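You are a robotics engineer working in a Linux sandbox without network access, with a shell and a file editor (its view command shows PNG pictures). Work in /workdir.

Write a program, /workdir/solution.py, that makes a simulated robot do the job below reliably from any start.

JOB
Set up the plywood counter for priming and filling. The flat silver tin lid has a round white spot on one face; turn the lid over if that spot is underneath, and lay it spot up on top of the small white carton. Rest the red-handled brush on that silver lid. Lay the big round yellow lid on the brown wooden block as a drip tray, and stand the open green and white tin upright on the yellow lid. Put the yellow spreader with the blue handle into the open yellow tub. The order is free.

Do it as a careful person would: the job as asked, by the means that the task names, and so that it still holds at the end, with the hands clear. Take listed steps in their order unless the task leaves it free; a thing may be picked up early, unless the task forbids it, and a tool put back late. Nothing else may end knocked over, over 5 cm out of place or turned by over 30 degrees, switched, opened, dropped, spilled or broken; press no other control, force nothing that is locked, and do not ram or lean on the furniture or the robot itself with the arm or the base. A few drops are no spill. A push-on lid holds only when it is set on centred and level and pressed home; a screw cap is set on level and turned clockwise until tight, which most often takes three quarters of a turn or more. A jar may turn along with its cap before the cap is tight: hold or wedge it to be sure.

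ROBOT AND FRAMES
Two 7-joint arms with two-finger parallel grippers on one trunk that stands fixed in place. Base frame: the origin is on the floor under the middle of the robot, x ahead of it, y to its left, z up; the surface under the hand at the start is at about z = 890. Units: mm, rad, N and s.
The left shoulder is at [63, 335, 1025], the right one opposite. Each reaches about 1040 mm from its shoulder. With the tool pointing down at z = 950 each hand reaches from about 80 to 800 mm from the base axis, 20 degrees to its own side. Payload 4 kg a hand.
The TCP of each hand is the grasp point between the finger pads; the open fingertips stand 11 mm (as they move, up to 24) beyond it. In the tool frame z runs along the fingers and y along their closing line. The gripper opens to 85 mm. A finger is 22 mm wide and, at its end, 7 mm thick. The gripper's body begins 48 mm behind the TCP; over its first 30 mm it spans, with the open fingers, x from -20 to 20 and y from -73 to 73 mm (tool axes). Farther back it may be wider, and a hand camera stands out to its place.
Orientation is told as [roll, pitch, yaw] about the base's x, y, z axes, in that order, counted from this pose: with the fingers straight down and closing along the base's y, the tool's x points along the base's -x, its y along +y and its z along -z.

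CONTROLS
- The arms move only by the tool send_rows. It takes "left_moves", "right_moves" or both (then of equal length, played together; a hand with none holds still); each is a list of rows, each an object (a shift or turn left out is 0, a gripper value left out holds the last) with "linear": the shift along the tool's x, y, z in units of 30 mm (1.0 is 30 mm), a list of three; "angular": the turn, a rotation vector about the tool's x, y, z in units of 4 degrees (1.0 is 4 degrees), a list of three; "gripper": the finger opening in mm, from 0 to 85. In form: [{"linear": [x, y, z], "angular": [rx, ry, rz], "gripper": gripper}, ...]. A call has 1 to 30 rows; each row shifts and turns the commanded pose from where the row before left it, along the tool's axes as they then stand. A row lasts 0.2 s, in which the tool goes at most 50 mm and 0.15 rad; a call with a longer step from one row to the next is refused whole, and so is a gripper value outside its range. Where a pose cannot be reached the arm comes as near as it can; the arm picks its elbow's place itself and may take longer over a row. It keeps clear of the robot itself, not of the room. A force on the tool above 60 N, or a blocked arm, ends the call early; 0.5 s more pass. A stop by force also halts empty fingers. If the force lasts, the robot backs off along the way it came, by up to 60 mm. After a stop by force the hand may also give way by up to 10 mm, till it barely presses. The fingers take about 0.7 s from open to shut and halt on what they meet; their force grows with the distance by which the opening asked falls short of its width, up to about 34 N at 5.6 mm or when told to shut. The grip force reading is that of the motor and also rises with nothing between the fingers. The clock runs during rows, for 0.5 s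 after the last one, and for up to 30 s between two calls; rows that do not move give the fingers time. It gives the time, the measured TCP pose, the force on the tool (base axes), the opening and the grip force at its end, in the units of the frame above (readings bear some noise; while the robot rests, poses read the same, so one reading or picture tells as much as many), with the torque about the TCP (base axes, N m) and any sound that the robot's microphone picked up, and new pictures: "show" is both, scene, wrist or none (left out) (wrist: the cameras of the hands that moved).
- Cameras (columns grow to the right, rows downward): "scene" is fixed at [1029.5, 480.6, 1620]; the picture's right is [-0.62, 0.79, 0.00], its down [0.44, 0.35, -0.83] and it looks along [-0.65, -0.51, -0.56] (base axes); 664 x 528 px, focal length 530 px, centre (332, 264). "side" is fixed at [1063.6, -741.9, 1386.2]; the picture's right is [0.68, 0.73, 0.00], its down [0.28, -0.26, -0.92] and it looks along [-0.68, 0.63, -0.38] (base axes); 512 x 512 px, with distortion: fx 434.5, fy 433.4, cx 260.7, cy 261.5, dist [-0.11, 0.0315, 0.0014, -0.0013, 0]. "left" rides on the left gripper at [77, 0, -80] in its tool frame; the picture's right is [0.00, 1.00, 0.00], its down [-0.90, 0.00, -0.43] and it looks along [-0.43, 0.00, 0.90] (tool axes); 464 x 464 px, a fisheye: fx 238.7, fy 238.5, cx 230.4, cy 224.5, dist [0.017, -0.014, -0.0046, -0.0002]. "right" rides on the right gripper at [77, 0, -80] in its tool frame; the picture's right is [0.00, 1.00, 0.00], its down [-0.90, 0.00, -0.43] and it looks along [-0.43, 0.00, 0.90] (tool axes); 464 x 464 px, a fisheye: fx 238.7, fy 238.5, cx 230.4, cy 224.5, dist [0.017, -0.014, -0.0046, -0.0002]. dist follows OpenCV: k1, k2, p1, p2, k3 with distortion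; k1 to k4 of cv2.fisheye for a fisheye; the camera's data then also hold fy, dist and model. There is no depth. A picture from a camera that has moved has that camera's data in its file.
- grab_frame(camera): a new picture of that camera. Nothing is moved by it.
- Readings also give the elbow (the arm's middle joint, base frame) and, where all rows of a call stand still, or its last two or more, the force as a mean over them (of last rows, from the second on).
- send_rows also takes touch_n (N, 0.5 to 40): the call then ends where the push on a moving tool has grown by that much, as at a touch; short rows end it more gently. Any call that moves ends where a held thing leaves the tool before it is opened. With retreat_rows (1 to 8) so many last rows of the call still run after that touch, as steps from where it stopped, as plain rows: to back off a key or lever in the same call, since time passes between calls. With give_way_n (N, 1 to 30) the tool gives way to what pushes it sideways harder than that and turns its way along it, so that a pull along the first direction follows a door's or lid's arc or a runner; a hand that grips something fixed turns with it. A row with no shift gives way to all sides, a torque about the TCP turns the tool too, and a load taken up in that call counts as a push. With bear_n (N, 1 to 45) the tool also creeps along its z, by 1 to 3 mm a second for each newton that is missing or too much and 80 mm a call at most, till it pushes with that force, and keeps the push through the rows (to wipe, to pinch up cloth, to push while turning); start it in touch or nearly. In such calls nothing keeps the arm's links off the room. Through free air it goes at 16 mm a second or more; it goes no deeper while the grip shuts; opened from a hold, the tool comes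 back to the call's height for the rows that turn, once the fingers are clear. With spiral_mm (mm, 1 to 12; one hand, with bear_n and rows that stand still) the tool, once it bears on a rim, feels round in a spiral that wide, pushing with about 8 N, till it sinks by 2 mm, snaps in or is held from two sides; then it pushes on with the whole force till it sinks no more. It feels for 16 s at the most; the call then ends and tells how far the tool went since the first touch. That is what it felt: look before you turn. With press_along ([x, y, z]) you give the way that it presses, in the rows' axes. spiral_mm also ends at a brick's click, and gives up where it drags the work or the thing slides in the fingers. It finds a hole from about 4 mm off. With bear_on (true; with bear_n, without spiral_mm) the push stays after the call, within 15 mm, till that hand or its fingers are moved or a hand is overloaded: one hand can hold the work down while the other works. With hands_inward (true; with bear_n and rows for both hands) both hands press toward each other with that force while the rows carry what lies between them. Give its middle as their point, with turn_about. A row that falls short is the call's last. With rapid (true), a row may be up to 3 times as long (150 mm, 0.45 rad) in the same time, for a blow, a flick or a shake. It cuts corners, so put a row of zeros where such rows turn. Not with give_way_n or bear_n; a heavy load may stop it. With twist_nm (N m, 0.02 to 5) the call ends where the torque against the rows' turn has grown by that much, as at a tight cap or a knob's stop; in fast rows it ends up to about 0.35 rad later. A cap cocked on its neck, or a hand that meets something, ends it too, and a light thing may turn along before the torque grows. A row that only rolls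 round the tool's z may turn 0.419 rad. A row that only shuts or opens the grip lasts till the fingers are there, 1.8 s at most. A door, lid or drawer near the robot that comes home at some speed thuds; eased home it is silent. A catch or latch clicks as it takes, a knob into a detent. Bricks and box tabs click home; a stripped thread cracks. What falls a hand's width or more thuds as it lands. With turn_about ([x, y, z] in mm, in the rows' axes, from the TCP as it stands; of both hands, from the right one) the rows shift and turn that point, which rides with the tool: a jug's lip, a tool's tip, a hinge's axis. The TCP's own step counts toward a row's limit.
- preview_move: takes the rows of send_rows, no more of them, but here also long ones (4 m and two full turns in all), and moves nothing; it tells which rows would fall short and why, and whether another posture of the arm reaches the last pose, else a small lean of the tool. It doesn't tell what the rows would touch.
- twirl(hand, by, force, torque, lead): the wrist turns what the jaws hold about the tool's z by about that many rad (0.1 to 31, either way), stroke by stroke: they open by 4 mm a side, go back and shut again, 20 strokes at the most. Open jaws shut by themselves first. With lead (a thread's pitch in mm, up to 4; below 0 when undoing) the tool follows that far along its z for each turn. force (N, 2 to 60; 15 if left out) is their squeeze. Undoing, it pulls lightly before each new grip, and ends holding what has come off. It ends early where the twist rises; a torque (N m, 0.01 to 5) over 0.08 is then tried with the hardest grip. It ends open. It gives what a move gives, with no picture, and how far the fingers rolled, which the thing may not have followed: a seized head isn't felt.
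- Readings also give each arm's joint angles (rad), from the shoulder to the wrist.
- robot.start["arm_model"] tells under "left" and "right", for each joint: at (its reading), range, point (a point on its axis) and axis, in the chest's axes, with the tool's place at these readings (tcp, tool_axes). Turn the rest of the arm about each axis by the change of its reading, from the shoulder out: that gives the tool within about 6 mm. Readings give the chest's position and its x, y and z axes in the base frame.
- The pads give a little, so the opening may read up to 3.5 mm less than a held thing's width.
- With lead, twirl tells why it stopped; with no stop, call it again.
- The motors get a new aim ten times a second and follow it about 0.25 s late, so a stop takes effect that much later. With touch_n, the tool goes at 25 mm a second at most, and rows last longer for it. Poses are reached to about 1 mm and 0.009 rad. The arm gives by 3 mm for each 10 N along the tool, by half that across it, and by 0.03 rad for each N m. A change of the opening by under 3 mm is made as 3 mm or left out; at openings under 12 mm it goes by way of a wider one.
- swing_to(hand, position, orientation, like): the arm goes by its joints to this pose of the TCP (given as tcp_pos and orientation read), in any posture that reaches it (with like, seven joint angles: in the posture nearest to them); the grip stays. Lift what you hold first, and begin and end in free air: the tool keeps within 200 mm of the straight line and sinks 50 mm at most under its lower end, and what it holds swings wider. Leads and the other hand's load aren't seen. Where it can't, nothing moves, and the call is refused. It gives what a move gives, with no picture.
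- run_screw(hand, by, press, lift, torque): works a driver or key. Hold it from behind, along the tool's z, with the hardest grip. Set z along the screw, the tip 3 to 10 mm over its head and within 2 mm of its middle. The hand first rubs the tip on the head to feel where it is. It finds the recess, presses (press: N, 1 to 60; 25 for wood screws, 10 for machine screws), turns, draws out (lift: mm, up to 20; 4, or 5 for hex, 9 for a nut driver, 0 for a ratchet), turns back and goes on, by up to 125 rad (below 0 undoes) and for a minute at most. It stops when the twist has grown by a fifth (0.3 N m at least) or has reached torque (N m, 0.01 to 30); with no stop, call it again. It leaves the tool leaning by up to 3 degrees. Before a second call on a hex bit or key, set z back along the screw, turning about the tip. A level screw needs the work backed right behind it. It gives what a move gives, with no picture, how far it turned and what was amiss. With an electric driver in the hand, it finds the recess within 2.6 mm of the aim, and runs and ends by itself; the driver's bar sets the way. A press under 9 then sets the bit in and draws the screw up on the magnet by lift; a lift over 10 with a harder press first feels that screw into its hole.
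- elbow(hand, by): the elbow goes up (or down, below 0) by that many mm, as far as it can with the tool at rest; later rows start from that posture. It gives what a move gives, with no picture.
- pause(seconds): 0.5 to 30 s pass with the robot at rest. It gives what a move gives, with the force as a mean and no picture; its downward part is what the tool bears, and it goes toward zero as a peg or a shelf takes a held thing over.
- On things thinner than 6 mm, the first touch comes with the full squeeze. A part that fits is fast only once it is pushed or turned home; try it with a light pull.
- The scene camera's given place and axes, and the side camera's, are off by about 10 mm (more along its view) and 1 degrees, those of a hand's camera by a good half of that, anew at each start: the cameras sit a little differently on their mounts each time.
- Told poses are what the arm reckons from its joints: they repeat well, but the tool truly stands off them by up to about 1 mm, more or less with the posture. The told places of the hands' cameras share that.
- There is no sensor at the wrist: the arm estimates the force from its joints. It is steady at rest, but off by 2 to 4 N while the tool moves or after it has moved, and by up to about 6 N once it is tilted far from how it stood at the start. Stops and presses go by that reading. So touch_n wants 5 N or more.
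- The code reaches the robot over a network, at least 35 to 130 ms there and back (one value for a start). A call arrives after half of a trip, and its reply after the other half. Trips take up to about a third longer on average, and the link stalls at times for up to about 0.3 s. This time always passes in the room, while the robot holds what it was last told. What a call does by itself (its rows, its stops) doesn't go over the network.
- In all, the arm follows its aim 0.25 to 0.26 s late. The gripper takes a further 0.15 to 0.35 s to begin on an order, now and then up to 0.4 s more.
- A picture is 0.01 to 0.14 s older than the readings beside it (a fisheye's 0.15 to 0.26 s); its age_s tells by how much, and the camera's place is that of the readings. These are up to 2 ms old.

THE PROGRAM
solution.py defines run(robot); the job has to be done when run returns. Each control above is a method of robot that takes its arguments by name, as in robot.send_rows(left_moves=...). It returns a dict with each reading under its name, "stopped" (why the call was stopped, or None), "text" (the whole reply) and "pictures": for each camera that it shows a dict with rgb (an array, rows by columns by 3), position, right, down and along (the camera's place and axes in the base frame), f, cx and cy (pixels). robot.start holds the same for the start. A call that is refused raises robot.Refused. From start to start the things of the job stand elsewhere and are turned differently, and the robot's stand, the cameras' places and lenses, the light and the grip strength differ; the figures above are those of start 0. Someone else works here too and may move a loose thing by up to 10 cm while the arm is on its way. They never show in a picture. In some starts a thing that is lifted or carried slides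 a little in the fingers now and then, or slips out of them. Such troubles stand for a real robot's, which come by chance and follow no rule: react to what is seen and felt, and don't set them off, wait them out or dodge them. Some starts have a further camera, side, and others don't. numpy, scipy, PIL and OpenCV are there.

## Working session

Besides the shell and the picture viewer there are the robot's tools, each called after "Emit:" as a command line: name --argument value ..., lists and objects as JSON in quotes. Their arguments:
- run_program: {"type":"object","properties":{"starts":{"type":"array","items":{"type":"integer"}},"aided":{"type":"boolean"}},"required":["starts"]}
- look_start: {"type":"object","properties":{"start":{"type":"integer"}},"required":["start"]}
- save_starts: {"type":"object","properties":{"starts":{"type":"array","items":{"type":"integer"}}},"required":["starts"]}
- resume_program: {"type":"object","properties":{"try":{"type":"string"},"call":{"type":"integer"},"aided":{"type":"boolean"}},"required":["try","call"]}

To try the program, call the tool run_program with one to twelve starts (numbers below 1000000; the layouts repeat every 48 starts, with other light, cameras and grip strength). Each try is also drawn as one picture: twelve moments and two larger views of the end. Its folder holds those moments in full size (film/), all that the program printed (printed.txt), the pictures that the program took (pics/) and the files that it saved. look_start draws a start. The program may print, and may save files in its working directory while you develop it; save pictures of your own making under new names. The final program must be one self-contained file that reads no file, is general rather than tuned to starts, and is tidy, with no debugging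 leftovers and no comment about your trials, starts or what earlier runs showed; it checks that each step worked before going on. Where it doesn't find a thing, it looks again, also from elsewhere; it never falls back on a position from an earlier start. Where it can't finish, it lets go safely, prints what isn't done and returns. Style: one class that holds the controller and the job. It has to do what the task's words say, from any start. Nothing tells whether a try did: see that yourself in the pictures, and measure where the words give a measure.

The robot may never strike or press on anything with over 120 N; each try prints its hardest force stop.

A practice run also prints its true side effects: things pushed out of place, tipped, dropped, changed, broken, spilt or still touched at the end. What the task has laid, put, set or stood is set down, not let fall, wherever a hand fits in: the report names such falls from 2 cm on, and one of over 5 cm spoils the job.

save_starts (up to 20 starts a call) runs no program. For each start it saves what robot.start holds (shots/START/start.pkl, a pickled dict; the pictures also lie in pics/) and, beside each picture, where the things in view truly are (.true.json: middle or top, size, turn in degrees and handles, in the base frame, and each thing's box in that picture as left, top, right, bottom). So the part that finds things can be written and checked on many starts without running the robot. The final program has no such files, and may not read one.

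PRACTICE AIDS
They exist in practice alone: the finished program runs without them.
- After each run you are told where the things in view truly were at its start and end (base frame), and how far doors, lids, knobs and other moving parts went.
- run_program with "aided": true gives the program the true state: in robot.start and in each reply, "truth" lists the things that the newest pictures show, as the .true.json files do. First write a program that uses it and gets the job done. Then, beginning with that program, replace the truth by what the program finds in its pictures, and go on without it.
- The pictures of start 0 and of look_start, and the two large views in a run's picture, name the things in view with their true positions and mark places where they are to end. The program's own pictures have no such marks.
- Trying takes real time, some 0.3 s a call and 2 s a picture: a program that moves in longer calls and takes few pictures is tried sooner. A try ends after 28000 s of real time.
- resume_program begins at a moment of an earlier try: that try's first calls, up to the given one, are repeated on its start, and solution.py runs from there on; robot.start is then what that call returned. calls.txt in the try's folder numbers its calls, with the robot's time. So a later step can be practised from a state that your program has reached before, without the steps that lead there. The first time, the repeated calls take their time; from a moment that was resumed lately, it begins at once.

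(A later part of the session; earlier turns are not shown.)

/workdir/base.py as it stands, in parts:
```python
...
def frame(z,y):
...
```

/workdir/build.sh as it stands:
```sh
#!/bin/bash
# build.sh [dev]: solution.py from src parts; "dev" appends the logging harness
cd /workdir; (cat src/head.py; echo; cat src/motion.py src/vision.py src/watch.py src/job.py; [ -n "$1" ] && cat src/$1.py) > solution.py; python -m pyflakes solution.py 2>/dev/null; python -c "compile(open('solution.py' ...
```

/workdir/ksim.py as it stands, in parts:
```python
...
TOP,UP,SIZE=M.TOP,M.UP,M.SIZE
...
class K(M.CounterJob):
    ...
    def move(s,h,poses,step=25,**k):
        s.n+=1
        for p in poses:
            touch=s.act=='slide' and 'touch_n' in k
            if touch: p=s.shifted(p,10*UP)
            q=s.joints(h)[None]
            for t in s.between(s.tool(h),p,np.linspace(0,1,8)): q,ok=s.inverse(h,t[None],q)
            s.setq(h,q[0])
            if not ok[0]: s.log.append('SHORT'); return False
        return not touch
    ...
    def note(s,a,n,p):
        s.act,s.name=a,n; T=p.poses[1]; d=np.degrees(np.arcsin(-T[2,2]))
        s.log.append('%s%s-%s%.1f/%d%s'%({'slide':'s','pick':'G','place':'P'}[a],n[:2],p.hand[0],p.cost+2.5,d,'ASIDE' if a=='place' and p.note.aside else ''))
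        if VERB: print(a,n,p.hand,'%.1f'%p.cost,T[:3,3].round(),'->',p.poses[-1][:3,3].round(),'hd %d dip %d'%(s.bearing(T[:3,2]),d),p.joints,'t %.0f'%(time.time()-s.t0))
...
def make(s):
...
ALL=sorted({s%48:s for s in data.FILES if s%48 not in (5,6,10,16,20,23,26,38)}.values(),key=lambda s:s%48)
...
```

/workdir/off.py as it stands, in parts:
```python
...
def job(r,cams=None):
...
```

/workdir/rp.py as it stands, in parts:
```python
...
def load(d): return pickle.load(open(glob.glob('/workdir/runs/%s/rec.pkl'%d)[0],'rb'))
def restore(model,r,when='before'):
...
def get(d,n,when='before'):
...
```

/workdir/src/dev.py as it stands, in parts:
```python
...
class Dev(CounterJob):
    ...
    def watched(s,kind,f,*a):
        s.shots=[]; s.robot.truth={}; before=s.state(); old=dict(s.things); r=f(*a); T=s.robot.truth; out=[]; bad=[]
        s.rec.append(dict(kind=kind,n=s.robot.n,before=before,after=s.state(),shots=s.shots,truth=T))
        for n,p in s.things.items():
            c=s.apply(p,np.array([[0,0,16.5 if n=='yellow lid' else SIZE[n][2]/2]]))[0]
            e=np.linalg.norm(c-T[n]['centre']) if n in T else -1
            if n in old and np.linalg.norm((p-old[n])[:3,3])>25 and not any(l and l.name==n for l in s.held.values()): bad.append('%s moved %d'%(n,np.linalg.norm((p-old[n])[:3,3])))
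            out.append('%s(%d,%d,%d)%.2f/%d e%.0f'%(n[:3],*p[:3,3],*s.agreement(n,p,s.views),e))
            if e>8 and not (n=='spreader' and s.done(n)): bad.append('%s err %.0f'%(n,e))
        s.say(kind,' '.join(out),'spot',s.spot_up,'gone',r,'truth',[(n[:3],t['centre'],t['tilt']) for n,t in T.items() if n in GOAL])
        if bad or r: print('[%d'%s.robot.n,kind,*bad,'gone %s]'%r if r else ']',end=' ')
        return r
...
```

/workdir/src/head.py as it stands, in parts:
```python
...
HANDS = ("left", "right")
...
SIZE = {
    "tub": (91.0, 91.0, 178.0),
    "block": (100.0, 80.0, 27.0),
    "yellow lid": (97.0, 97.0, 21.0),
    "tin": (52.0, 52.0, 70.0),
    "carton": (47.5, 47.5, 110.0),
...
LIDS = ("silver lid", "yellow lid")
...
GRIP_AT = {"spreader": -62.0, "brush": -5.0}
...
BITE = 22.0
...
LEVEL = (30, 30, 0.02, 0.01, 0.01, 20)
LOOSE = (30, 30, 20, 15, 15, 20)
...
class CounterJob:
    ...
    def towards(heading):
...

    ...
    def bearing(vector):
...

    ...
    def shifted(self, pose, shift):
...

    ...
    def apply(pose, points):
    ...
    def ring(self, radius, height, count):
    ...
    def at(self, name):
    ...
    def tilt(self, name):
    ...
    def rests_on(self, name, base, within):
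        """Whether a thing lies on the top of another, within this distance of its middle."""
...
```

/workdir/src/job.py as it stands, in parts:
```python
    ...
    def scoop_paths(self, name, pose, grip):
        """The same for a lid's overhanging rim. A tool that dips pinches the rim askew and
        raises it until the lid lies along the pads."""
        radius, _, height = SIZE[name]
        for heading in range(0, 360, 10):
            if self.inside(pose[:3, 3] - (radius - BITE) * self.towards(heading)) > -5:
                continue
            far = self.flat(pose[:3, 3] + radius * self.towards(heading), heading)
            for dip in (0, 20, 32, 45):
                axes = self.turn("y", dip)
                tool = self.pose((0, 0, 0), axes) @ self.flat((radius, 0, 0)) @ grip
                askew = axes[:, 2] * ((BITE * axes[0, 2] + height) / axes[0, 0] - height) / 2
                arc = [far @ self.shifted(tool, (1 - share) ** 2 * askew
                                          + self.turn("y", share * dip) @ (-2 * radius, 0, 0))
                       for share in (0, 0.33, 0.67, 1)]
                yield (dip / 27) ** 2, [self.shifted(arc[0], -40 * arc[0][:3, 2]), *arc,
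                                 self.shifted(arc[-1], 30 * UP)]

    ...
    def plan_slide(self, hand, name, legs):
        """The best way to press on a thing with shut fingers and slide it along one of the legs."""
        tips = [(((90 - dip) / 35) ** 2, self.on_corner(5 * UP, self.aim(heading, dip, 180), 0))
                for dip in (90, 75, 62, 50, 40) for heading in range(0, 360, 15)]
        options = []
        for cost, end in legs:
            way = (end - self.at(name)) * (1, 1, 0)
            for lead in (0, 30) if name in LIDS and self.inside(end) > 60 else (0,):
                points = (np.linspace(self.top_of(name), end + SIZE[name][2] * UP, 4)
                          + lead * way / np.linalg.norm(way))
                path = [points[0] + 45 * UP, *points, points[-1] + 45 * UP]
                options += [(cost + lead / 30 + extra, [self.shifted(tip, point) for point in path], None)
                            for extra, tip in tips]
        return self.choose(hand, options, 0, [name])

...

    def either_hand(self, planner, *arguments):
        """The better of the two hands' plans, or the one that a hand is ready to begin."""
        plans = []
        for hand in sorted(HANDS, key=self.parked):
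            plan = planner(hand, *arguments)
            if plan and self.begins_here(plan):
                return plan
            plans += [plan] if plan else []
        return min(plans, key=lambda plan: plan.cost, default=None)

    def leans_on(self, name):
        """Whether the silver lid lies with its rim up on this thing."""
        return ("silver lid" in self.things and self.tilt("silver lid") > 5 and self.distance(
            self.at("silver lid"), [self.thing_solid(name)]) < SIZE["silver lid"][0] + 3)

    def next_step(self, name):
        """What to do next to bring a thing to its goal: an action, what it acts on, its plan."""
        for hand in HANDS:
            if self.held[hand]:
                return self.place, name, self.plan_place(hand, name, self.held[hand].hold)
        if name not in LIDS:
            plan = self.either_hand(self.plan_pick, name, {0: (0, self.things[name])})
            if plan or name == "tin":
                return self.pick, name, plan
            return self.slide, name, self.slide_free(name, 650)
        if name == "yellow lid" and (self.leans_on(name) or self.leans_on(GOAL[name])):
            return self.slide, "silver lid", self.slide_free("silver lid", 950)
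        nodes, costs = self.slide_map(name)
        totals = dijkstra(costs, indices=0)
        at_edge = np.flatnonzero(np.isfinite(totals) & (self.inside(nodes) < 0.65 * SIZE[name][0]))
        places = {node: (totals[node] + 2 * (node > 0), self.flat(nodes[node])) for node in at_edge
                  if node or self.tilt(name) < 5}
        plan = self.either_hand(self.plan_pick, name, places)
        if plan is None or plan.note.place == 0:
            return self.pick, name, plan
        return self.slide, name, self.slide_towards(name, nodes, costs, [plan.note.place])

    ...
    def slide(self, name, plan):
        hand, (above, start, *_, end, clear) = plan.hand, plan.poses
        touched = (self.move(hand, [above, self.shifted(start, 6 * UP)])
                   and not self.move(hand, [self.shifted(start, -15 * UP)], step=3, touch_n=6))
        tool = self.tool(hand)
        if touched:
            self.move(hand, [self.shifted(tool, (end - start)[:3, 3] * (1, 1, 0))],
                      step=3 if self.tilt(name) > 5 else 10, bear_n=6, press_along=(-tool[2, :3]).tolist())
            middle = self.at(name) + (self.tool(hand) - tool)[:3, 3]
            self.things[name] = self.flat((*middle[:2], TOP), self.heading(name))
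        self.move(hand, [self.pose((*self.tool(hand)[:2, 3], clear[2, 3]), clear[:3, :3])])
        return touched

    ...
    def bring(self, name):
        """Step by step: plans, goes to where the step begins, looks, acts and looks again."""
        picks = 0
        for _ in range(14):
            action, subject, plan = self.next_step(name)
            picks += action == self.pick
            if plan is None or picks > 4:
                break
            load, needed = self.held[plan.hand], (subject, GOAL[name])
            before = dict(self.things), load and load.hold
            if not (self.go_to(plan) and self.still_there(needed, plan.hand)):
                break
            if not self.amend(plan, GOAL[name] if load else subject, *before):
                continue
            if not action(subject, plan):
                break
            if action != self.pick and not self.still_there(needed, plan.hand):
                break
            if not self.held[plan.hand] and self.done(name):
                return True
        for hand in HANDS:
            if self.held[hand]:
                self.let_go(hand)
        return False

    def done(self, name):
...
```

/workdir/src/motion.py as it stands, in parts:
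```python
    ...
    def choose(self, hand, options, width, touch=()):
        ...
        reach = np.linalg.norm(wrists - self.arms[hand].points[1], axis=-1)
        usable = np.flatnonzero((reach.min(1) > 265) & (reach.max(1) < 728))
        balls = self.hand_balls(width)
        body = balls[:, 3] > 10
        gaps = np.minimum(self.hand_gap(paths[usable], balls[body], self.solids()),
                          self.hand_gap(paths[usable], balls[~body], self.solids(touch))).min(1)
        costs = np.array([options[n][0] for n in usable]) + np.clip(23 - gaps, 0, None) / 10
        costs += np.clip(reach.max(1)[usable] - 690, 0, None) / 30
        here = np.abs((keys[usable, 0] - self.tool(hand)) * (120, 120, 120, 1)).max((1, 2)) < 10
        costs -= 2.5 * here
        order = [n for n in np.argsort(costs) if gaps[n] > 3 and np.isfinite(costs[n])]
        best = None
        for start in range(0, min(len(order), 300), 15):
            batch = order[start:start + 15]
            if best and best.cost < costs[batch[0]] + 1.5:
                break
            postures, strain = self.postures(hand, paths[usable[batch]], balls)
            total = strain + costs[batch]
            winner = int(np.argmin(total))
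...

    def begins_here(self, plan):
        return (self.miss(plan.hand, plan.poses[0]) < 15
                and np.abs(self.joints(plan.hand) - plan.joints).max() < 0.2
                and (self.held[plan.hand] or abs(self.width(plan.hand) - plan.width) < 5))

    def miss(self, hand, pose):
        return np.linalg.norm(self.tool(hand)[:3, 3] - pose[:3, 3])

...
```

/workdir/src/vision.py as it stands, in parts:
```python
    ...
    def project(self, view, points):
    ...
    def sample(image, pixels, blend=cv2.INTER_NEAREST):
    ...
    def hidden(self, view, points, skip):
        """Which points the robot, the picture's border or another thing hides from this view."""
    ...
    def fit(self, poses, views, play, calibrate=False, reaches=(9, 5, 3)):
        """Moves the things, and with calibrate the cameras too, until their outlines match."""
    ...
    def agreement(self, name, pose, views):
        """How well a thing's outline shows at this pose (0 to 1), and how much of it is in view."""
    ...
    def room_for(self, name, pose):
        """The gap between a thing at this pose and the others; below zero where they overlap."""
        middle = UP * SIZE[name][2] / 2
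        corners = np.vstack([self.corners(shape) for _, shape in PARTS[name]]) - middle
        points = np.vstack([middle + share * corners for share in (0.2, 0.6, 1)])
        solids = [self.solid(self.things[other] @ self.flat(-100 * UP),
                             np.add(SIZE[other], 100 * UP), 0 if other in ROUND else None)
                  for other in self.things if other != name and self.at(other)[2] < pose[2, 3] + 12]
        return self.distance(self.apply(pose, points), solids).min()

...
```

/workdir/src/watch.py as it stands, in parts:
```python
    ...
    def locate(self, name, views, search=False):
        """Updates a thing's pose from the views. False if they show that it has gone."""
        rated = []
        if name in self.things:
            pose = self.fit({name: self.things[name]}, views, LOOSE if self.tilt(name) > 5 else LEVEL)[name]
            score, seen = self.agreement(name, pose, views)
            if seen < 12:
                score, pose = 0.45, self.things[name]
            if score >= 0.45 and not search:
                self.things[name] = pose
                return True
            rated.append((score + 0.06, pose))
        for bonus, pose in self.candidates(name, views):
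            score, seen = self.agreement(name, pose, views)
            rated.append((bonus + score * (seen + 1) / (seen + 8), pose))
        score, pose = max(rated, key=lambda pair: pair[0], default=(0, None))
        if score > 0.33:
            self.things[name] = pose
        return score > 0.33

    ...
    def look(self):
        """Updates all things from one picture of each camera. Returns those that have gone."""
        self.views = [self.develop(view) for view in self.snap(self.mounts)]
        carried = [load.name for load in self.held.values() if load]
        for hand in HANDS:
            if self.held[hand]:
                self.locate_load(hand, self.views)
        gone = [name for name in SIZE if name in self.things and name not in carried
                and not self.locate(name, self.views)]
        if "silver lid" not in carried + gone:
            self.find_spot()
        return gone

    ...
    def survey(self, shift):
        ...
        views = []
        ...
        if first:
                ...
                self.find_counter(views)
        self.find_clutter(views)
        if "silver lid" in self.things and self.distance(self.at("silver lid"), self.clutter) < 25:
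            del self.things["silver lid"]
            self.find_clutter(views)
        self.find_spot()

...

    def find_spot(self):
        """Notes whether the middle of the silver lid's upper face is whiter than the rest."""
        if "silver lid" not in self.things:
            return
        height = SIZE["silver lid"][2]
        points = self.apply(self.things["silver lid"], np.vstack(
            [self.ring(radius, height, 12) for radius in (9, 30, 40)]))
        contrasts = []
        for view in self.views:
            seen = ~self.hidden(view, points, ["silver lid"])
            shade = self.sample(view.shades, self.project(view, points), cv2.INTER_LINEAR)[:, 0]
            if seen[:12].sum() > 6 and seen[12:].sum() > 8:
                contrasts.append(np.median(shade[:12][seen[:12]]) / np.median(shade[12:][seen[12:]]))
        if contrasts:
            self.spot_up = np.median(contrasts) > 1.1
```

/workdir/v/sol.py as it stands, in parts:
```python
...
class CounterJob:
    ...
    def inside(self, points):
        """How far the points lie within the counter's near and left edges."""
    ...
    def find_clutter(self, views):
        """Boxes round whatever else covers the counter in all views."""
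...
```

```bash
cd /workdir && cat > ed.py <<'E'
def sub(f,a,b):
    f='/workdir/'+f; s=open(f).read(); assert s.count(a)==1,(f,s.count(a),a); open(f,'w').write(s.replace(a,b))
def cut(f,a,b,new=''):
    f='/workdir/'+f; s=open(f).read(); i=s.index(a); k=s.index(b,i) if b else len(s); open(f,'w').write(s[:i]+new+s[k:])
E
python - <<'E'
from ed import *
cut('src/motion.py','    def begins_here','    def miss')
cut('src/motion.py','        here = np.abs','        order = [n')
cut('src/job.py','    def either_hand','    def leans_on','''    def either_hand(self, planner, *arguments):
        """The better of the two hands' plans."""
        plans = [planner(hand, *arguments) for hand in HANDS]
        return min(filter(None, plans), key=lambda plan: plan.cost, default=None)

''')
sub('src/job.py','[self.shifted(tip, point) for point in path], None)','[self.shifted(tip, point) for point in path], end)')
sub('src/job.py','''        hand, (above, start, *_, end, clear) = plan.hand, plan.poses
''','''        hand, (above, start, *_, clear) = plan.hand, plan.poses
        way = (plan.note - self.at(name)) * (1, 1, 0)
''')
sub('src/job.py','self.shifted(tool, (end - start)[:3, 3] * (1, 1, 0))]','self.shifted(tool, way * (1 + 2 / np.linalg.norm(way)))]')
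sub('src/watch.py','''            pose = self.fit({name: self.things[name]}, views, LOOSE if self.tilt(name) > 5 else LEVEL)[name]
            score, seen = self.agreement(name, pose, views)
            if seen < 12:
                score, pose = 0.45, self.things[name]
''','''            known = self.things[name]
            pose = self.fit({name: known}, views, LOOSE if self.tilt(name) > 5 else LEVEL)[name]
            (score, seen), (before, _) = (self.agreement(name, each, views) for each in (pose, known))
            if seen < 12:
                score, pose = 0.45, known
            elif score < before + min(np.linalg.norm((pose - known)[:3, 3]) / 100, 0.06) - 0.02:
                score, pose = before, known
''')
sub('src/vision.py','''                  for other in self.things if other != name and self.at(other)[2] < pose[2, 3] + 12]''',
'''                  for other in self.things if other != name and self.at(other)[2] < pose[2, 3] + 12
                  and (name in GRIP_AT or other not in GRIP_AT)]''')
cut('src/watch.py','    def find_spot',None,'''    def find_spot(self):
        """Notes whether the middle of the silver lid's upper face stands out from the rest."""
        if "silver lid" not in self.things:
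            return
        height = SIZE["silver lid"][2]
        points = self.apply(self.things["silver lid"], np.array(
            [self.ring(radius, height, 16) for radius in (4, 12, 27, 35)]))
        steps, areas = [], []
        for view in self.views:
            seen = ~self.hidden(view, points, ["silver lid"]).any(0)
            pixels = self.project(view, points)
            if seen.sum() > 5:
                shade = np.log(self.sample(view.shades, pixels, cv2.INTER_LINEAR)[:, seen, 0])
                inner, rim, outer = np.diff(shade, axis=0)
                steps.append(abs(np.median(rim)) - np.median(np.abs(inner + outer)))
                areas.append(cv2.contourArea(pixels[1].astype(np.float32)) * seen.mean())
        self.spot_log = steps, areas
        if sum(areas) > 40:
            self.spot_up = np.average(steps, weights=areas) > 0.06
''')
E
./build.sh dev; cat off.py | head -40; cat > sp.py <<'E'
from rp import *
for d in sys.argv[1:]:
    model,R=load(d)
    for r in R:
        t=r['truth'].get('silver lid')
        if not t: continue
        j,V=restore(model,r,'after')
        if any(l and l.name=='silver lid' for l in j.held.values()) or 'silver lid' not in j.things: continue
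        j.find_spot(); s,a=j.spot_log
        print(d,r['n'],t['tilt'],j.spot_up,'%.2f'%(np.average(s,weights=a) if a else 9),' '.join('%.2f/%d'%x for x in zip(s,a)))
E
python sp.py 013_start0; python sp.py 013_start3 | awk 'NR%8==0 || $3<90'
```

```text
1489 solution.py
"""offline helpers: build the class from src and rebuild views from records"""
import data,numpy as np,cv2,types,time
from types import SimpleNamespace
import os
SRC=''.join(open('/workdir/src/%s.py'%n).read()+('\n' if n=='head' else '') for n in ('head','motion','vision','watch','job') if os.path.exists('/workdir/src/%s.py'%n))
M=types.ModuleType('M'); exec(compile(SRC,'sol','exec'),M.__dict__); open('/workdir/v/sol.py','w').write(SRC)
np.set_printoptions(precision=2,suppress=True,linewidth=200)
def job(r,cams=None):
    st={**r[0]['now'],'pictures':{x['camera']:0 for x in r if cams is None or x['camera'] in cams}}
    return M.CounterJob(SimpleNamespace(start=st,Refused=ValueError))
def views(j,r,tags=('survey',)):
    out=[]
    for x in r:
        if x['tag'] in tags and x['camera'] in j.mounts: j.now=x['now']; out.append(j.make_view(x['camera'],x['pic']))
    return out
PAL=np.array([(0,0,0),(140,80,20),(255,220,0),(255,0,0),(0,0,255),(0,160,0),(200,180,150),(255,255,255),(40,40,40),(0,0,0)],np.uint8)
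def draw(j,v,poses,labels=False,z=1):
    im=(np.einsum('khw,kc->hwc',np.array(list(v.masks.values())),PAL.astype(np.float32)).clip(0,255).astype(np.uint8) if labels else v.rgb)[...,::-1].copy(); im[v.free==0]=im[v.free==0]//2+np.array([60,0,60],np.uint8)
    im=cv2.resize(im,None,fx=z,fy=z,interpolation=cv2.INTER_CUBIC)
    for n,p in poses.items():
        e=j.edges(n,p,v,1.5)
        for q,m in zip(j.project(v,j.apply(p,e.points)),e.match): cv2.circle(im,tuple(((q+.5)*z).astype(int).tolist()),1,(0,int(255*m),int(255*(1-m))),-1)
    return im
def sheet(ims,cols,out='/workdir/v/a.png',h=None):
    h=h or ims[0].shape[0]; ims=[cv2.resize(i,(int(i.shape[1]*h/i.shape[0]),h),interpolation=cv2.INTER_AREA) for i in ims]
    rows=[np.hstack(ims[i:i+cols]) for i in range(0,len(ims),cols)]; w=max(r.shape[1] for r in rows)
    cv2.imwrite(out,np.vstack([np.pad(r,((0,0),(0,w-r.shape[1]),(0,0))) for r in rows]))
013_start0 27 180 False -0.01 -0.01/129 -0.00/123 -0.00/77 -0.01/100 0.00/67 -0.01/68 -0.01/34 -0.02/87 -0.00/20
013_start0 35 180 False -0.01 -0.02/87 0.00/59 -0.01/20
013_start0 44 180 False -0.00 -0.01/86 0.01/34 -0.00/20
013_start0 65 180 False -0.01 -0.01/87 -0.02/0 -0.01/100 -0.01/20
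013_start0 75 180 False -0.00 -0.00/87 -0.01/100 0.00/20
013_start0 89 180 False -0.01 -0.01/87 -0.01/100
013_start0 98 180 False -0.01 -0.01/87 -0.02/100 -0.00/18
013_start0 109 180 False -0.03 -0.04/34 -0.04/69 0.00/20
013_start0 119 180 False -0.02 -0.00/34 -0.03/75 -0.00/20
013_start0 132 180 False 0.00 -0.02/86 0.00/34 0.01/133
013_start0 141 180 False -0.00 -0.01/87 0.00/34 -0.00/132 0.00/20
013_start0 152 180 False -0.01 -0.02/87 -0.01/100
013_start0 162 180 False -0.01 -0.02/87 -0.01/100
013_start0 174 180 False -0.01 -0.02/87 -0.00/37 -0.00/101 0.01/20
013_start0 183 180 False -0.01 -0.02/87 -0.01/37 -0.01/101 0.02/20
013_start0 191 180 False -0.03 -0.01/88 -0.04/529 -0.00/63 0.01/20
013_start0 200 180 False -0.04 -0.02/54 -0.05/521 0.00/15
013_start0 207 180 False -0.01 -0.01/54 -0.01/54 0.00/15
013_start0 216 180 False 0.00 0.00/12
013_start0 235 180 False -0.11 -0.16/51 -0.06/17 0.02/2 -0.00/11
013_start0 268 0 True 0.25 0.07/122 -0.01/20 0.34/328 0.24/14
013_start0 280 0 True 0.22 0.02/121 0.33/217 0.28/14
013_start0 290 0 True 0.24 0.06/121 0.33/217 0.30/14
013_start0 303 0 False 0.02 0.00/122 0.22/14
013_start0 312 0 True 9.00 
013_start0 342 0 True 9.00 
013_start3 163 180 False -0.01 -0.01/53 -0.01/53 -0.00/103 -0.01/43 -0.01/24 -0.01/24 -0.03/36 -0.01/19 -0.00/51 -0.00/88
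013_start3 238 180 False -0.02 -0.02/42 -0.01/10 -0.03/302 -0.00/133
013_start3 340 180 False -0.02 0.04/43 -0.01/10 -0.03/198 -0.01/152
013_start3 444 180 False -0.02 0.02/43 -0.01/10 -0.03/201 -0.01/151
013_start3 553 180 False -0.02 0.01/43 -0.03/12 -0.03/200 -0.01/151
013_start3 692 180 False -0.01 -0.00/19 -0.03/9 -0.01/78 -0.00/49 -0.01/105 -0.00/78 -0.02/43 -0.01/154
013_start3 796 180 False -0.02 -0.02/43 -0.01/9 -0.02/536 -0.02/153
013_start3 902 180 False -0.01 -0.02/43 -0.00/9 -0.02/535 -0.00/152
013_start3 1007 180 False -0.03 -0.01/43 -0.06/10 -0.04/533 -0.01/152
013_start3 1122 180 False -0.01 -0.01/43 -0.01/78 -0.01/151
013_start3 1249 180 False -0.01 -0.01/43 -0.01/9 -0.01/8 -0.02/151
013_start3 1355 180 False -0.01 0.02/43 -0.02/9 -0.02/198 -0.01/150
013_start3 1453 180 False -0.01 0.01/43 -0.02/9 -0.02/202 -0.02/141
013_start3 1555 180 False -0.01 0.03/43 -0.02/9 -0.02/197 -0.01/150
013_start3 1695 180 False -0.03 -0.02/43 0.00/10 -0.04/533 -0.01/151
013_start3 1796 180 False -0.03 -0.02/43 -0.05/10 -0.04/534 -0.02/151
013_start3 1896 180 False -0.04 -0.02/43 -0.01/10 -0.05/538 -0.02/151
013_start3 1989 180 False -0.02 -0.02/43 -0.00/10 -0.02/540 -0.02/151
013_start3 2096 180 False -0.01 -0.01/43 -0.00/79 -0.02/151
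013_start3 2172 149 False -0.02 -0.02/43 -0.02/10 -0.02/305 -0.01/141
013_start3 2205 0 True 0.11 0.46/54 0.22/26 -0.01/269 0.32/62
013_start3 2215 0 True 0.29 0.45/55 0.26/136 0.22/61
013_start3 2251 0 True 0.24 0.29/46 0.19/26 0.17/136 0.33/209 0.18/164 0.18/136 0.37/55 0.32/61
013_start3 2259 0 True 0.29 0.44/55 0.27/136 0.21/61
013_start3 2269 0 True 0.30 0.45/55 0.27/136 0.21/61
013_start3 2284 0 True 0.31 0.37/41 0.28/102 0.34/61
013_start3 2293 0 True 9.00 
013_start3 2323 0 True 9.00 
```

```bash
cd /workdir && python - <<'E'
from ed import *
cut('src/watch.py','    def find_spot',None,'''    def sees_spot(self):
        """Whether any view shows the spot's edge on the silver lid. None if none could tell."""
        if "silver lid" not in self.things:
            return None
        points = self.apply(self.things["silver lid"], np.array(
            [self.ring(radius, SIZE["silver lid"][2], 16) for radius in (4, 12, 27, 35)]))
        steps = []
        for view in self.views:
            seen = ~self.hidden(view, points, ["silver lid"]).any(0)
            pixels = self.project(view, points)
            if seen.sum() > 7 and cv2.contourArea(pixels[1].astype(np.float32)) > 15:
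                shade = np.log(self.sample(view.shades, pixels, cv2.INTER_LINEAR)[:, seen, 0])
                inner, edge, outer = np.diff(shade, axis=0)
                steps.append(abs(np.median(edge)) - np.median(np.abs(inner + outer)))
        self.spot_log = steps
        return bool(max(steps) > 0.12) if steps else None
''')
sub('src/watch.py','''        if "silver lid" not in carried + gone:
            self.find_spot()
''','''        if self.rests_on("silver lid", "carton", 50) and self.sees_spot():
            self.spot_up = True
''')
sub('src/watch.py','''            self.find_clutter(views)
        self.find_spot()
''','''            self.find_clutter(views)
        spot = self.sees_spot()
        self.spot_up = self.spot_up if spot is None else spot
''')
sub('src/job.py','''            if not self.held[plan.hand] and self.done(name):
                return True
''','''            if action == self.place and not plan.note.aside:
                return self.done(name)
''')
sub('src/job.py','''            if self.inside(pose[:3, 3] - (radius - BITE) * self.towards(heading)) > -5:
''','''            bitten = pose[:3, 3] - (radius - BITE) * self.towards(heading)
            if bitten[2] < TOP + 60 and self.inside(bitten) > -5:
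''')
sub('src/job.py','''        if name not in LIDS:
            plan = self.either_hand(self.plan_pick, name, {0: (0, self.things[name])})
            if plan or name == "tin":
''','''        raised = self.at(name)[2] > TOP + 60
        if raised or name not in LIDS:
            plan = self.either_hand(self.plan_pick, name, {0: (0, self.things[name])})
            if plan or raised or name == "tin":
''')
sub('src/dev.py',"'spot',s.spot_up,","'spot',s.spot_up,np.round(getattr(s,'spot_log',[]),2).tolist(),")
sub('ksim.py','p.cost+2.5','p.cost')
E
./build.sh dev; (timeout 500 python ksim.py 3 0 15 & timeout 500 python ksim.py 67 72 77; wait)
```

```text
1489 solution.py
Traceback (most recent call last):
  File "/workdir/ksim.py", line 67, in <module>
    for s in (ALL[int(sys.argv[1][1:])::2] if sys.argv[1][0]=='h' else map(int,sys.argv[1:])): one(s)
                                                                                               ~~~^^^
  File "/workdir/ksim.py", line 64, in one
    k=make(s); k.work(); print('%2d'%(s%48),' '.join(k.log),'n%d l%d %.0fs'%(k.n,k.looks,time.time()-k.t0),flush=True)
               ~~~~~~^^
  File "sol", line 1419, in work
  File "sol", line 1383, in bring
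  File "/workdir/ksim.py", line 36, in pick
    def pick(s,n,p): s.note('pick',n,p); r=super().pick(n,p); s.act=0; return r
                                           ~~~~~~~~~~~~^^^^^
  File "sol", line 1305, in pick
  File "/workdir/ksim.py", line 22, in move
    return not touch
               ^^^^^
UnboundLocalError: cannot access local variable 'touch' where it is not associated with a value
Traceback (most recent call last):
  File "/workdir/ksim.py", line 67, in <module>
    for s in (ALL[int(sys.argv[1][1:])::2] if sys.argv[1][0]=='h' else map(int,sys.argv[1:])): one(s)
                                                                                               ~~~^^^
  File "/workdir/ksim.py", line 64, in one
    k=make(s); k.work(); print('%2d'%(s%48),' '.join(k.log),'n%d l%d %.0fs'%(k.n,k.looks,time.time()-k.t0),flush=True)
               ~~~~~~^^
  File "sol", line 1419, in work
  File "sol", line 1383, in bring
  File "/workdir/ksim.py", line 36, in pick
    def pick(s,n,p): s.note('pick',n,p); r=super().pick(n,p); s.act=0; return r
                                           ~~~~~~~~~~~~^^^^^
  File "sol", line 1305, in pick
  File "/workdir/ksim.py", line 22, in move
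    return not touch
               ^^^^^
UnboundLocalError: cannot access local variable 'touch' where it is not associated with a value
```

```bash
cd /workdir && sed -i 's/        s.n+=1\n        for p in poses/X/; s/^        for p in poses:$/        touch=False\n        for p in poses:/' ksim.py && (timeout 550 python ksim.py 3 0 15 & timeout 550 python ksim.py 67 72 77; wait)
```

```text
19 | sye-l0.5/90 Gye-r3.5/19 Pye-r1.8/14 Gti-r3.6/45 Pti-r0.1/45 Gsp-r0.6/70 Psp-r1.8/55 ssi-l1.3/90 Gsi-l3.6/32 Psi-l1.3/13 Gbr-r1.3/58 Pbr-r1.6/58 | n125 l19 27s
 3 | sye-r0.4/90 Gye-r3.3/19 Pye-r1.6/14 Gti-l1.0/69 Pti-l0.1/70 Gsp-r4.4/90 Psp-r3.0/55 ssi-l1.3/90 Gsi-l1.7/19 Psi-l1.1/13 Gbr-r0.7/70 Pbr-r2.2/70 | n113 l19 28s
 0 | sye-l0.6/90 Gye-r2.9/0 Pye-r1.6/14 Gti-l0.4/89 Pti-l1.0/90 Gsp-r4.0/90 Psp-r3.5/55 ssi-r1.9/90 ssi-r2.2/62 Gsi-l1.2/19 Psi-l1.4/13 Gbr-r0.8/58 Pbr-r2.3/58 | n141 l21 37s
15 | sye-r0.4/90 Gye-l3.0/19 Pye-l3.0/7 Gti-l4.6/35 Pti-l2.1/35 ssp-r2.9/40 Gsp-r3.2/90 Psp-r3.2/55 ssi-l1.4/90 Gsi-r1.7/19 Psi-r0.8/13 Gbr-r0.7/58 Pbr-r2.3/58 | n136 l21 40s
Not done: the spreader is not in its place at the tub.
24 | sye-r0.4/90 Gye-r1.9/19 Pye-r2.3/14 Gti-l4.9/35 Pti-l1.7/35 Gsp-r10.2/70 Psp-r10.9/70ASIDE Gsp-r8.9/70 Psp-r10.7/70ASIDE Gsp-r8.9/70 Psp-r10.7/70ASIDE Gsp-r8.9/70 Psp-r10.7/70ASIDE | ssi-l1.7/74 Gsi-l2.0/19 Psi-l0.9/13 Gbr-r0.8/58 Pbr-r1.8/58 Gsp-r9.2/79 Psp-r10.7/79ASIDE Gsp-r8.8/79 Psp-r10.7/79ASIDE Gsp-r8.8/79 Psp-r10.7/79ASIDE Gsp-r8.8/79 Psp-r10.7/79ASIDE | Gsp-l9.6/90 Psp-l10.7/90ASIDE Gsp-l8.7/90 Psp-l10.7/90ASIDE Gsp-l8.7/90 Psp-l10.7/90ASIDE Gsp-l8.7/90 Psp-l10.7/90ASIDE | Gsp-l9.5/90 Psp-l10.7/90ASIDE Gsp-l8.7/90 Psp-l10.7/90ASIDE Gsp-l8.7/90 Psp-l10.7/90ASIDE Gsp-l8.7/90 Psp-l10.7/90ASIDE | Gsp-l9.5/90 Psp-l10.7/90ASIDE Gsp-l8.7/90 Psp-l10.7/90ASIDE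 Gsp-l8.7/90 Psp-l10.7/90ASIDE Gsp-l8.7/90 Psp-l10.7/90ASIDE | n302 l76 266s
29 | sye-r0.4/90 Gye-r1.9/19 Pye-r1.6/14 Gti-l2.1/58 Pti-l0.9/58 Gsp-l10.9/58 Psp-l11.8/58ASIDE Gsp-r3.0/90 Psp-r4.2/55 ssi-l1.3/90 Gsi-l1.9/19 Psi-l0.9/13 Gbr-r0.4/79 Pbr-r2.2/79 | n137 l22 28s
```

```bash
cd /workdir && cat > pos.py <<'E'
from ksim import *
for s in ALL:
    k=make(s); print('%2d'%(s%48),' '.join('%s(%d,%d)'%(n[:3],*k.at(n)[:2]) for n in k.things),'edge %d left %d hd %.0f'%(*k.counter.frame[:2,3],k.bearing(k.counter.frame[:3,0])))
E
python pos.py; cat both.sh
```

```text
 0 tub(457,-387) yel(309,-99) blo(578,-47) tin(626,254) car(388,318) sil(360,173) spr(673,-356) bru(282,-430) edge 189 left 368 hd -0
 1 tub(750,-437) yel(410,-100) blo(792,-7) tin(808,248) car(473,218) sil(532,98) spr(717,-209) bru(488,-402) edge 290 left 366 hd -0
 2 tub(722,-343) yel(459,-50) blo(731,54) tin(807,265) car(423,295) sil(539,226) spr(749,-144) bru(454,-378) edge 338 left 416 hd -0
 3 tub(698,-367) yel(411,-50) blo(743,120) tin(812,355) car(496,233) sil(623,229) spr(676,-122) bru(517,-287) edge 291 left 416 hd -0
 4 tub(568,-348) yel(360,-51) blo(730,59) tin(827,285) car(443,202) sil(367,94) spr(688,-133) bru(324,-385) edge 241 left 415 hd -0
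 7 tub(706,-350) yel(511,-51) blo(791,3) tin(806,351) car(472,327) sil(515,203) spr(712,-170) bru(452,-352) edge 392 left 416 hd -0
 8 tub(603,-379) yel(410,-100) blo(778,-14) tin(647,317) car(734,143) sil(867,148) spr(660,-184) bru(374,-419) edge 291 left 366 hd -0
 9 tub(581,-335) yel(411,-100) blo(730,129) tin(639,317) car(460,219) sil(553,260) spr(797,-292) bru(378,-309) edge 290 left 364 hd -0
11 tub(623,-322) yel(460,-49) blo(691,-20) tin(666,351) car(512,354) sil(390,309) spr(867,-207) bru(415,-320) edge 340 left 417 hd -0
12 tub(636,-358) yel(460,-50) blo(722,118) tin(942,326) car(450,234) sil(541,335) spr(731,-151) bru(437,-265) edge 339 left 416 hd -0
13 tub(610,-380) yel(460,-49) blo(890,78) tin(758,301) car(668,-2) sil(794,-40) spr(806,-295) bru(426,-313) edge 341 left 417 hd -0
14 tub(678,-333) yel(410,-99) blo(816,16) tin(724,237) car(434,225) sil(536,314) spr(615,-95) bru(364,-323) edge 290 left 366 hd -0
15 tub(731,-367) yel(510,-49) blo(985,122) tin(841,345) car(717,83) sil(634,189) spr(930,-84) bru(494,-330) edge 389 left 418 hd -0
17 tub(542,-428) yel(309,-100) blo(663,-11) tin(728,294) car(240,109) sil(238,244) spr(710,-323) bru(320,-320) edge 190 left 367 hd -0
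19 tub(567,-392) yel(409,-100) blo(831,-20) tin(750,186) car(467,176) sil(417,55) spr(813,-353) bru(339,-373) edge 289 left 365 hd -0
22 tub(550,-341) yel(459,-48) blo(820,91) tin(860,281) car(550,343) sil(433,397) spr(776,-181) bru(384,-284) edge 338 left 417 hd -0
24 tub(851,-383) yel(510,-50) blo(975,105) tin(752,200) car(496,320) sil(583,219) spr(720,-130) bru(504,-317) edge 389 left 415 hd -0
27 tub(633,-340) yel(461,-50) blo(898,65) tin(731,261) car(632,40) sil(765,27) spr(812,-167) bru(425,-321) edge 340 left 417 hd -0
29 tub(768,-344) yel(510,-50) blo(822,141) tin(593,364) car(468,177) sil(590,121) spr(718,-75) bru(510,-217) edge 389 left 417 hd -0
30 tub(644,-389) yel(410,-50) blo(743,-27) tin(688,168) car(522,226) sil(388,227) spr(613,-170) bru(384,-356) edge 291 left 416 hd -0
31 tub(749,-371) yel(461,-99) blo(907,86) tin(700,138) car(514,189) sil(535,58) spr(830,-131) bru(461,-317) edge 341 left 367 hd -0
32 tub(709,-430) yel(460,-98) blo(777,-3) tin(778,247) car(586,267) sil(487,180) spr(692,-219) bru(425,-389) edge 339 left 367 hd -0
33 tub(703,-409) yel(511,-100) blo(789,61) tin(770,291) car(475,170) sil(501,303) spr(776,-178) bru(465,-356) edge 389 left 365 hd -0
34 tub(849,-420) yel(510,-100) blo(980,93) tin(792,292) car(762,120) sil(785,-10) spr(748,-153) bru(510,-316) edge 389 left 366 hd -0
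36 tub(645,-378) yel(461,-99) blo(753,-42) tin(897,311) car(733,137) sil(734,270) spr(861,-305) bru(410,-319) edge 341 left 366 hd -0
37 tub(883,-375) yel(510,-49) blo(857,-85) tin(960,240) car(782,259) sil(669,190) spr(609,-233) bru(475,-330) edge 389 left 417 hd -0
39 tub(603,-349) yel(460,-50) blo(858,62) tin(670,268) car(484,351) sil(575,308) spr(710,-173) bru(421,-347) edge 340 left 418 hd -0
43 tub(474,-346) yel(309,-101) blo(728,54) tin(595,250) car(496,73) sil(581,141) spr(688,-405) bru(274,-340) edge 191 left 366 hd -0
44 tub(680,-400) yel(461,-99) blo(912,71) tin(626,137) car(477,295) sil(612,297) spr(830,-195) bru(436,-411) edge 340 left 367 hd -0
45 tub(562,-355) yel(410,-50) blo(684,116) tin(690,353) car(466,238) sil(408,357) spr(641,-160) bru(346,-374) edge 289 left 418 hd -0
46 tub(735,-401) yel(462,-98) blo(686,-11) tin(916,217) car(387,148) sil(513,219) spr(733,-167) bru(479,-391) edge 340 left 366 hd 0
47 tub(522,-379) yel(410,-49) blo(822,38) tin(716,285) car(486,130) sil(453,260) spr(692,-174) bru(370,-272) edge 289 left 416 hd -0
export OMP_NUM_THREADS=1 OPENBLAS_NUM_THREADS=1
python $1 h0 > v/h0.txt 2>&1 & python $1 h1 > v/h1.txt 2>&1; wait; cat v/h0.txt v/h1.txt | cut -c1-${2:-400}
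```

Emit:
run_program --starts '[3,1,2,7]' --aided true

```text
start 3: the program ran to its end; ended at 403 s after 278 calls; force stops 0; side effects: none; picture: runs/014_start3/film.png
truly, at the start (base frame, mm): primer tin lid middle [623.0, 229.0, 894.0], turned 77.0 degrees; downlight box middle [496.0, 234.0, 945.0], turned 82.0 degrees; filler tub lid middle [410.0, -50.0, 906.0], turned -90.0 degrees; oak worktop offcut middle [742.0, 121.0, 903.0], turned 131.0 degrees; primer tin middle [812.0, 356.0, 925.0], turned 87.0 degrees; plastic spreader middle [676.0, -122.0, 898.0], turned 115.0 degrees; yellow filler tub middle [697.0, -366.0, 979.0], turned -75.0 degrees; paint brush middle [517.0, -287.0, 896.0], turned 87.0 degrees
truly, at the end (base frame, mm): primer tin lid middle [495.0, 229.0, 1004.0], turned 144.0 degrees; downlight box middle [496.0, 233.0, 945.0], turned 82.0 degrees; filler tub lid middle [738.0, 126.0, 933.0], turned -35.0 degrees; oak worktop offcut middle [742.0, 121.0, 903.0], turned 131.0 degrees; primer tin middle [741.0, 123.0, 973.0], turned 58.0 degrees; yellow filler tub middle [697.0, -366.0, 979.0], turned -75.0 degrees; paint brush middle [490.0, 221.0, 1015.0], turned 45.0 degrees
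truly, parts that move: peninsula top drawer slides from 0 (shut) to 410 (open) mm: 0 at the start, 0 to 0 on the way, 0 at the end; peninsula middle drawer slides from 0 (shut) to 410 (open) mm: 0 at the start, 0 to 0 on the way, 0 at the end
| sye-r90@35 Gye-r20@57 [77 look silver lid err 11 ] Pye-r14@77 [86 look silver lid err 11 ] [98 look silver lid err 9 ] Gti-l70@98 [111 look silver lid err 10 ] Pti-l70@111 [120 look silver lid err 9 ] [131 look silver lid err 9 ] Gsp-r90@131 [147 look silver lid err 9 ] Psp-r55@147 [156 look silver lid err 10 ] ssi-l90@167 Gsi-l20@189 Psi-l13@204 Gbr-r70@224 Pbr-r67@240 | cpu 79

start 1: the program ran to its end; ended at 768 s after 471 calls; force stops 0; side effects: plastic spreader was let fall 4 cm into its place; picture: runs/014_start1/film.png
truly, at the start (base frame, mm): primer tin lid middle [532.0, 98.0, 894.0], turned 25.0 degrees; downlight box middle [474.0, 219.0, 945.0], turned 25.0 degrees; filler tub lid middle [410.0, -100.0, 906.0], turned -90.0 degrees; oak worktop offcut middle [791.0, -7.0, 903.0], turned -151.0 degrees; primer tin middle [808.0, 249.0, 925.0], turned 179.0 degrees; plastic spreader middle [717.0, -209.0, 898.0], turned 5.0 degrees; yellow filler tub middle [750.0, -433.0, 979.0], turned -26.0 degrees; paint brush middle [488.0, -402.0, 896.0], turned 3.0 degrees
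truly, at the end (base frame, mm): primer tin lid middle [471.0, 214.0, 1004.0], turned -180.0 degrees; downlight box middle [474.0, 219.0, 945.0], turned 25.0 degrees; filler tub lid middle [792.0, -5.0, 929.0], turned -23.0 degrees; oak worktop offcut middle [791.0, -7.0, 903.0], turned -151.0 degrees; primer tin middle [793.0, -7.0, 968.0], turned -180.0 degrees; yellow filler tub middle [750.0, -433.0, 979.0], turned -26.0 degrees; paint brush middle [478.0, 206.0, 1015.0], turned 135.0 degrees
truly, parts that move: peninsula top drawer slides from 0 (shut) to 410 (open) mm: 0 at the start, 0 to 0 on the way, 0 at the end; peninsula middle drawer slides from 0 (shut) to 410 (open) mm: 0 at the start, 0 to 0 on the way, 0 at the end
| sye-r90@35 Gye-r20@58 [77 look yellow lid err 14 ] Pye-r14@77 STOP 101 stopped in row 5 (left hand): the held thing left the tool; the commanded pose is now the measured o
Gti-l58@97!FAIL | Gsp-r70@141 Psp-r55@160 ssi-l90@181 ssi-l90@197 Gsi-l20@218 Psi-l13@236 Gbr-r70@255 STOP 262 stopped (right hand): the held thing left the tool; the commanded pose is now the measured one
LOST@262 | STOP 304 stopped in row 5 (left hand): the held thing left the tool; the commanded pose is now the measured o
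Gti-l58@300!FAIL | Gbr-l80@344 Pbr-l78@359 Gti-l58@377 STOP 382 stopped (left hand): the held thing left the tool; the commanded pose is now the measured one
LOST@382 | Gti-l58@421 [433 look gone ['silver lid']] Pti-l59@433 | cpu 176

start 2: the program ran to its end; ended at 492 s after 356 calls; force stops 0; side effects: none; picture: runs/014_start2/film.png
truly, at the start (base frame, mm): primer tin lid middle [539.0, 226.0, 894.0], turned 59.0 degrees; downlight box middle [425.0, 296.0, 945.0], turned 58.0 degrees; filler tub lid middle [460.0, -50.0, 906.0], turned -90.0 degrees; oak worktop offcut middle [732.0, 55.0, 903.0], turned -174.0 degrees; primer tin middle [808.0, 265.0, 925.0], turned -140.0 degrees; plastic spreader middle [749.0, -144.0, 898.0], turned -162.0 degrees; yellow filler tub middle [723.0, -341.0, 979.0], turned -99.0 degrees; paint brush middle [454.0, -378.0, 896.0], turned 105.0 degrees
truly, at the end (base frame, mm): primer tin lid middle [425.0, 295.0, 1004.0], turned 135.0 degrees; downlight box middle [425.0, 296.0, 945.0], turned 59.0 degrees; filler tub lid middle [732.0, 55.0, 933.0], turned -35.0 degrees; oak worktop offcut middle [732.0, 55.0, 903.0], turned -174.0 degrees; primer tin middle [733.0, 55.0, 973.0], turned -162.0 degrees; yellow filler tub middle [723.0, -341.0, 979.0], turned -99.0 degrees; paint brush middle [420.0, 286.0, 1015.0], turned 60.0 degrees
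truly, parts that move: peninsula top drawer slides from 0 (shut) to 410 (open) mm: 0 at the start, 0 to 0 on the way, 0 at the end; peninsula middle drawer slides from 0 (shut) to 410 (open) mm: 0 at the start, 0 to 0 on the way, 0 at the end
| sye-r90@35 Gye-r20@59 Pye-r14@75 Gti-l70@96 Pti-l69@110 Gsp-r58@130 Psp-r60@147ASIDE Gsp-r90@168 Psp-r55@181 ssi-l90@201 Gsi-l20@222 Psi-l13@241 Gbr-r70@260 STOP 265 stopped (right hand): the held thing left the tool; the commanded pose is now the measured one
LOST@265 | Gbr-r70@303 Pbr-r68@317 | cpu 91

start 7: the program ran to its end; ended at 442 s after 339 calls; force stops 0; side effects: plastic spreader was let fall 3 cm into its place; picture: runs/014_start7/film.png
truly, at the start (base frame, mm): primer tin lid middle [515.0, 203.0, 894.0], turned 19.0 degrees; downlight box middle [471.0, 329.0, 945.0], turned 19.0 degrees; filler tub lid middle [510.0, -50.0, 906.0], turned -90.0 degrees; oak worktop offcut middle [790.0, 6.0, 903.0], turned -93.0 degrees; primer tin middle [804.0, 353.0, 925.0], turned -164.0 degrees; plastic spreader middle [712.0, -170.0, 898.0], turned 0.0 degrees; yellow filler tub middle [706.0, -347.0, 979.0], turned -52.0 degrees; paint brush middle [452.0, -352.0, 896.0], turned 137.0 degrees
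truly, at the end (base frame, mm): primer tin lid middle [470.0, 336.0, 1004.0], turned 70.0 degrees; downlight box middle [471.0, 329.0, 945.0], turned 19.0 degrees; filler tub lid middle [787.0, 2.0, 933.0], turned -59.0 degrees; oak worktop offcut middle [790.0, 6.0, 903.0], turned -93.0 degrees; primer tin middle [789.0, 2.0, 973.0], turned 144.0 degrees; yellow filler tub middle [706.0, -347.0, 979.0], turned -52.0 degrees; paint brush middle [478.0, 328.0, 1015.0], turned 135.0 degrees
truly, parts that move: peninsula top drawer slides from 0 (shut) to 410 (open) mm: 0 at the start, 0 to 0 on the way, 0 at the end; peninsula middle drawer slides from 0 (shut) to 410 (open) mm: 0 at the start, 0 to 0 on the way, 0 at the end
| sye-r90@35 Gye-r20@61 [72 look spreader err 11 ] Pye-r14@72 [81 look spreader err 10 ] Gti-l58@93 Pti-l71@120ASIDE Gti-l58@136 Pti-l59@147 Gsp-r70@169 Psp-r55@189 ssi-l90@209 Gsi-r20@235 Psi-r13@255 Gbr-l58@285 Pbr-l57@301 | cpu 77
```

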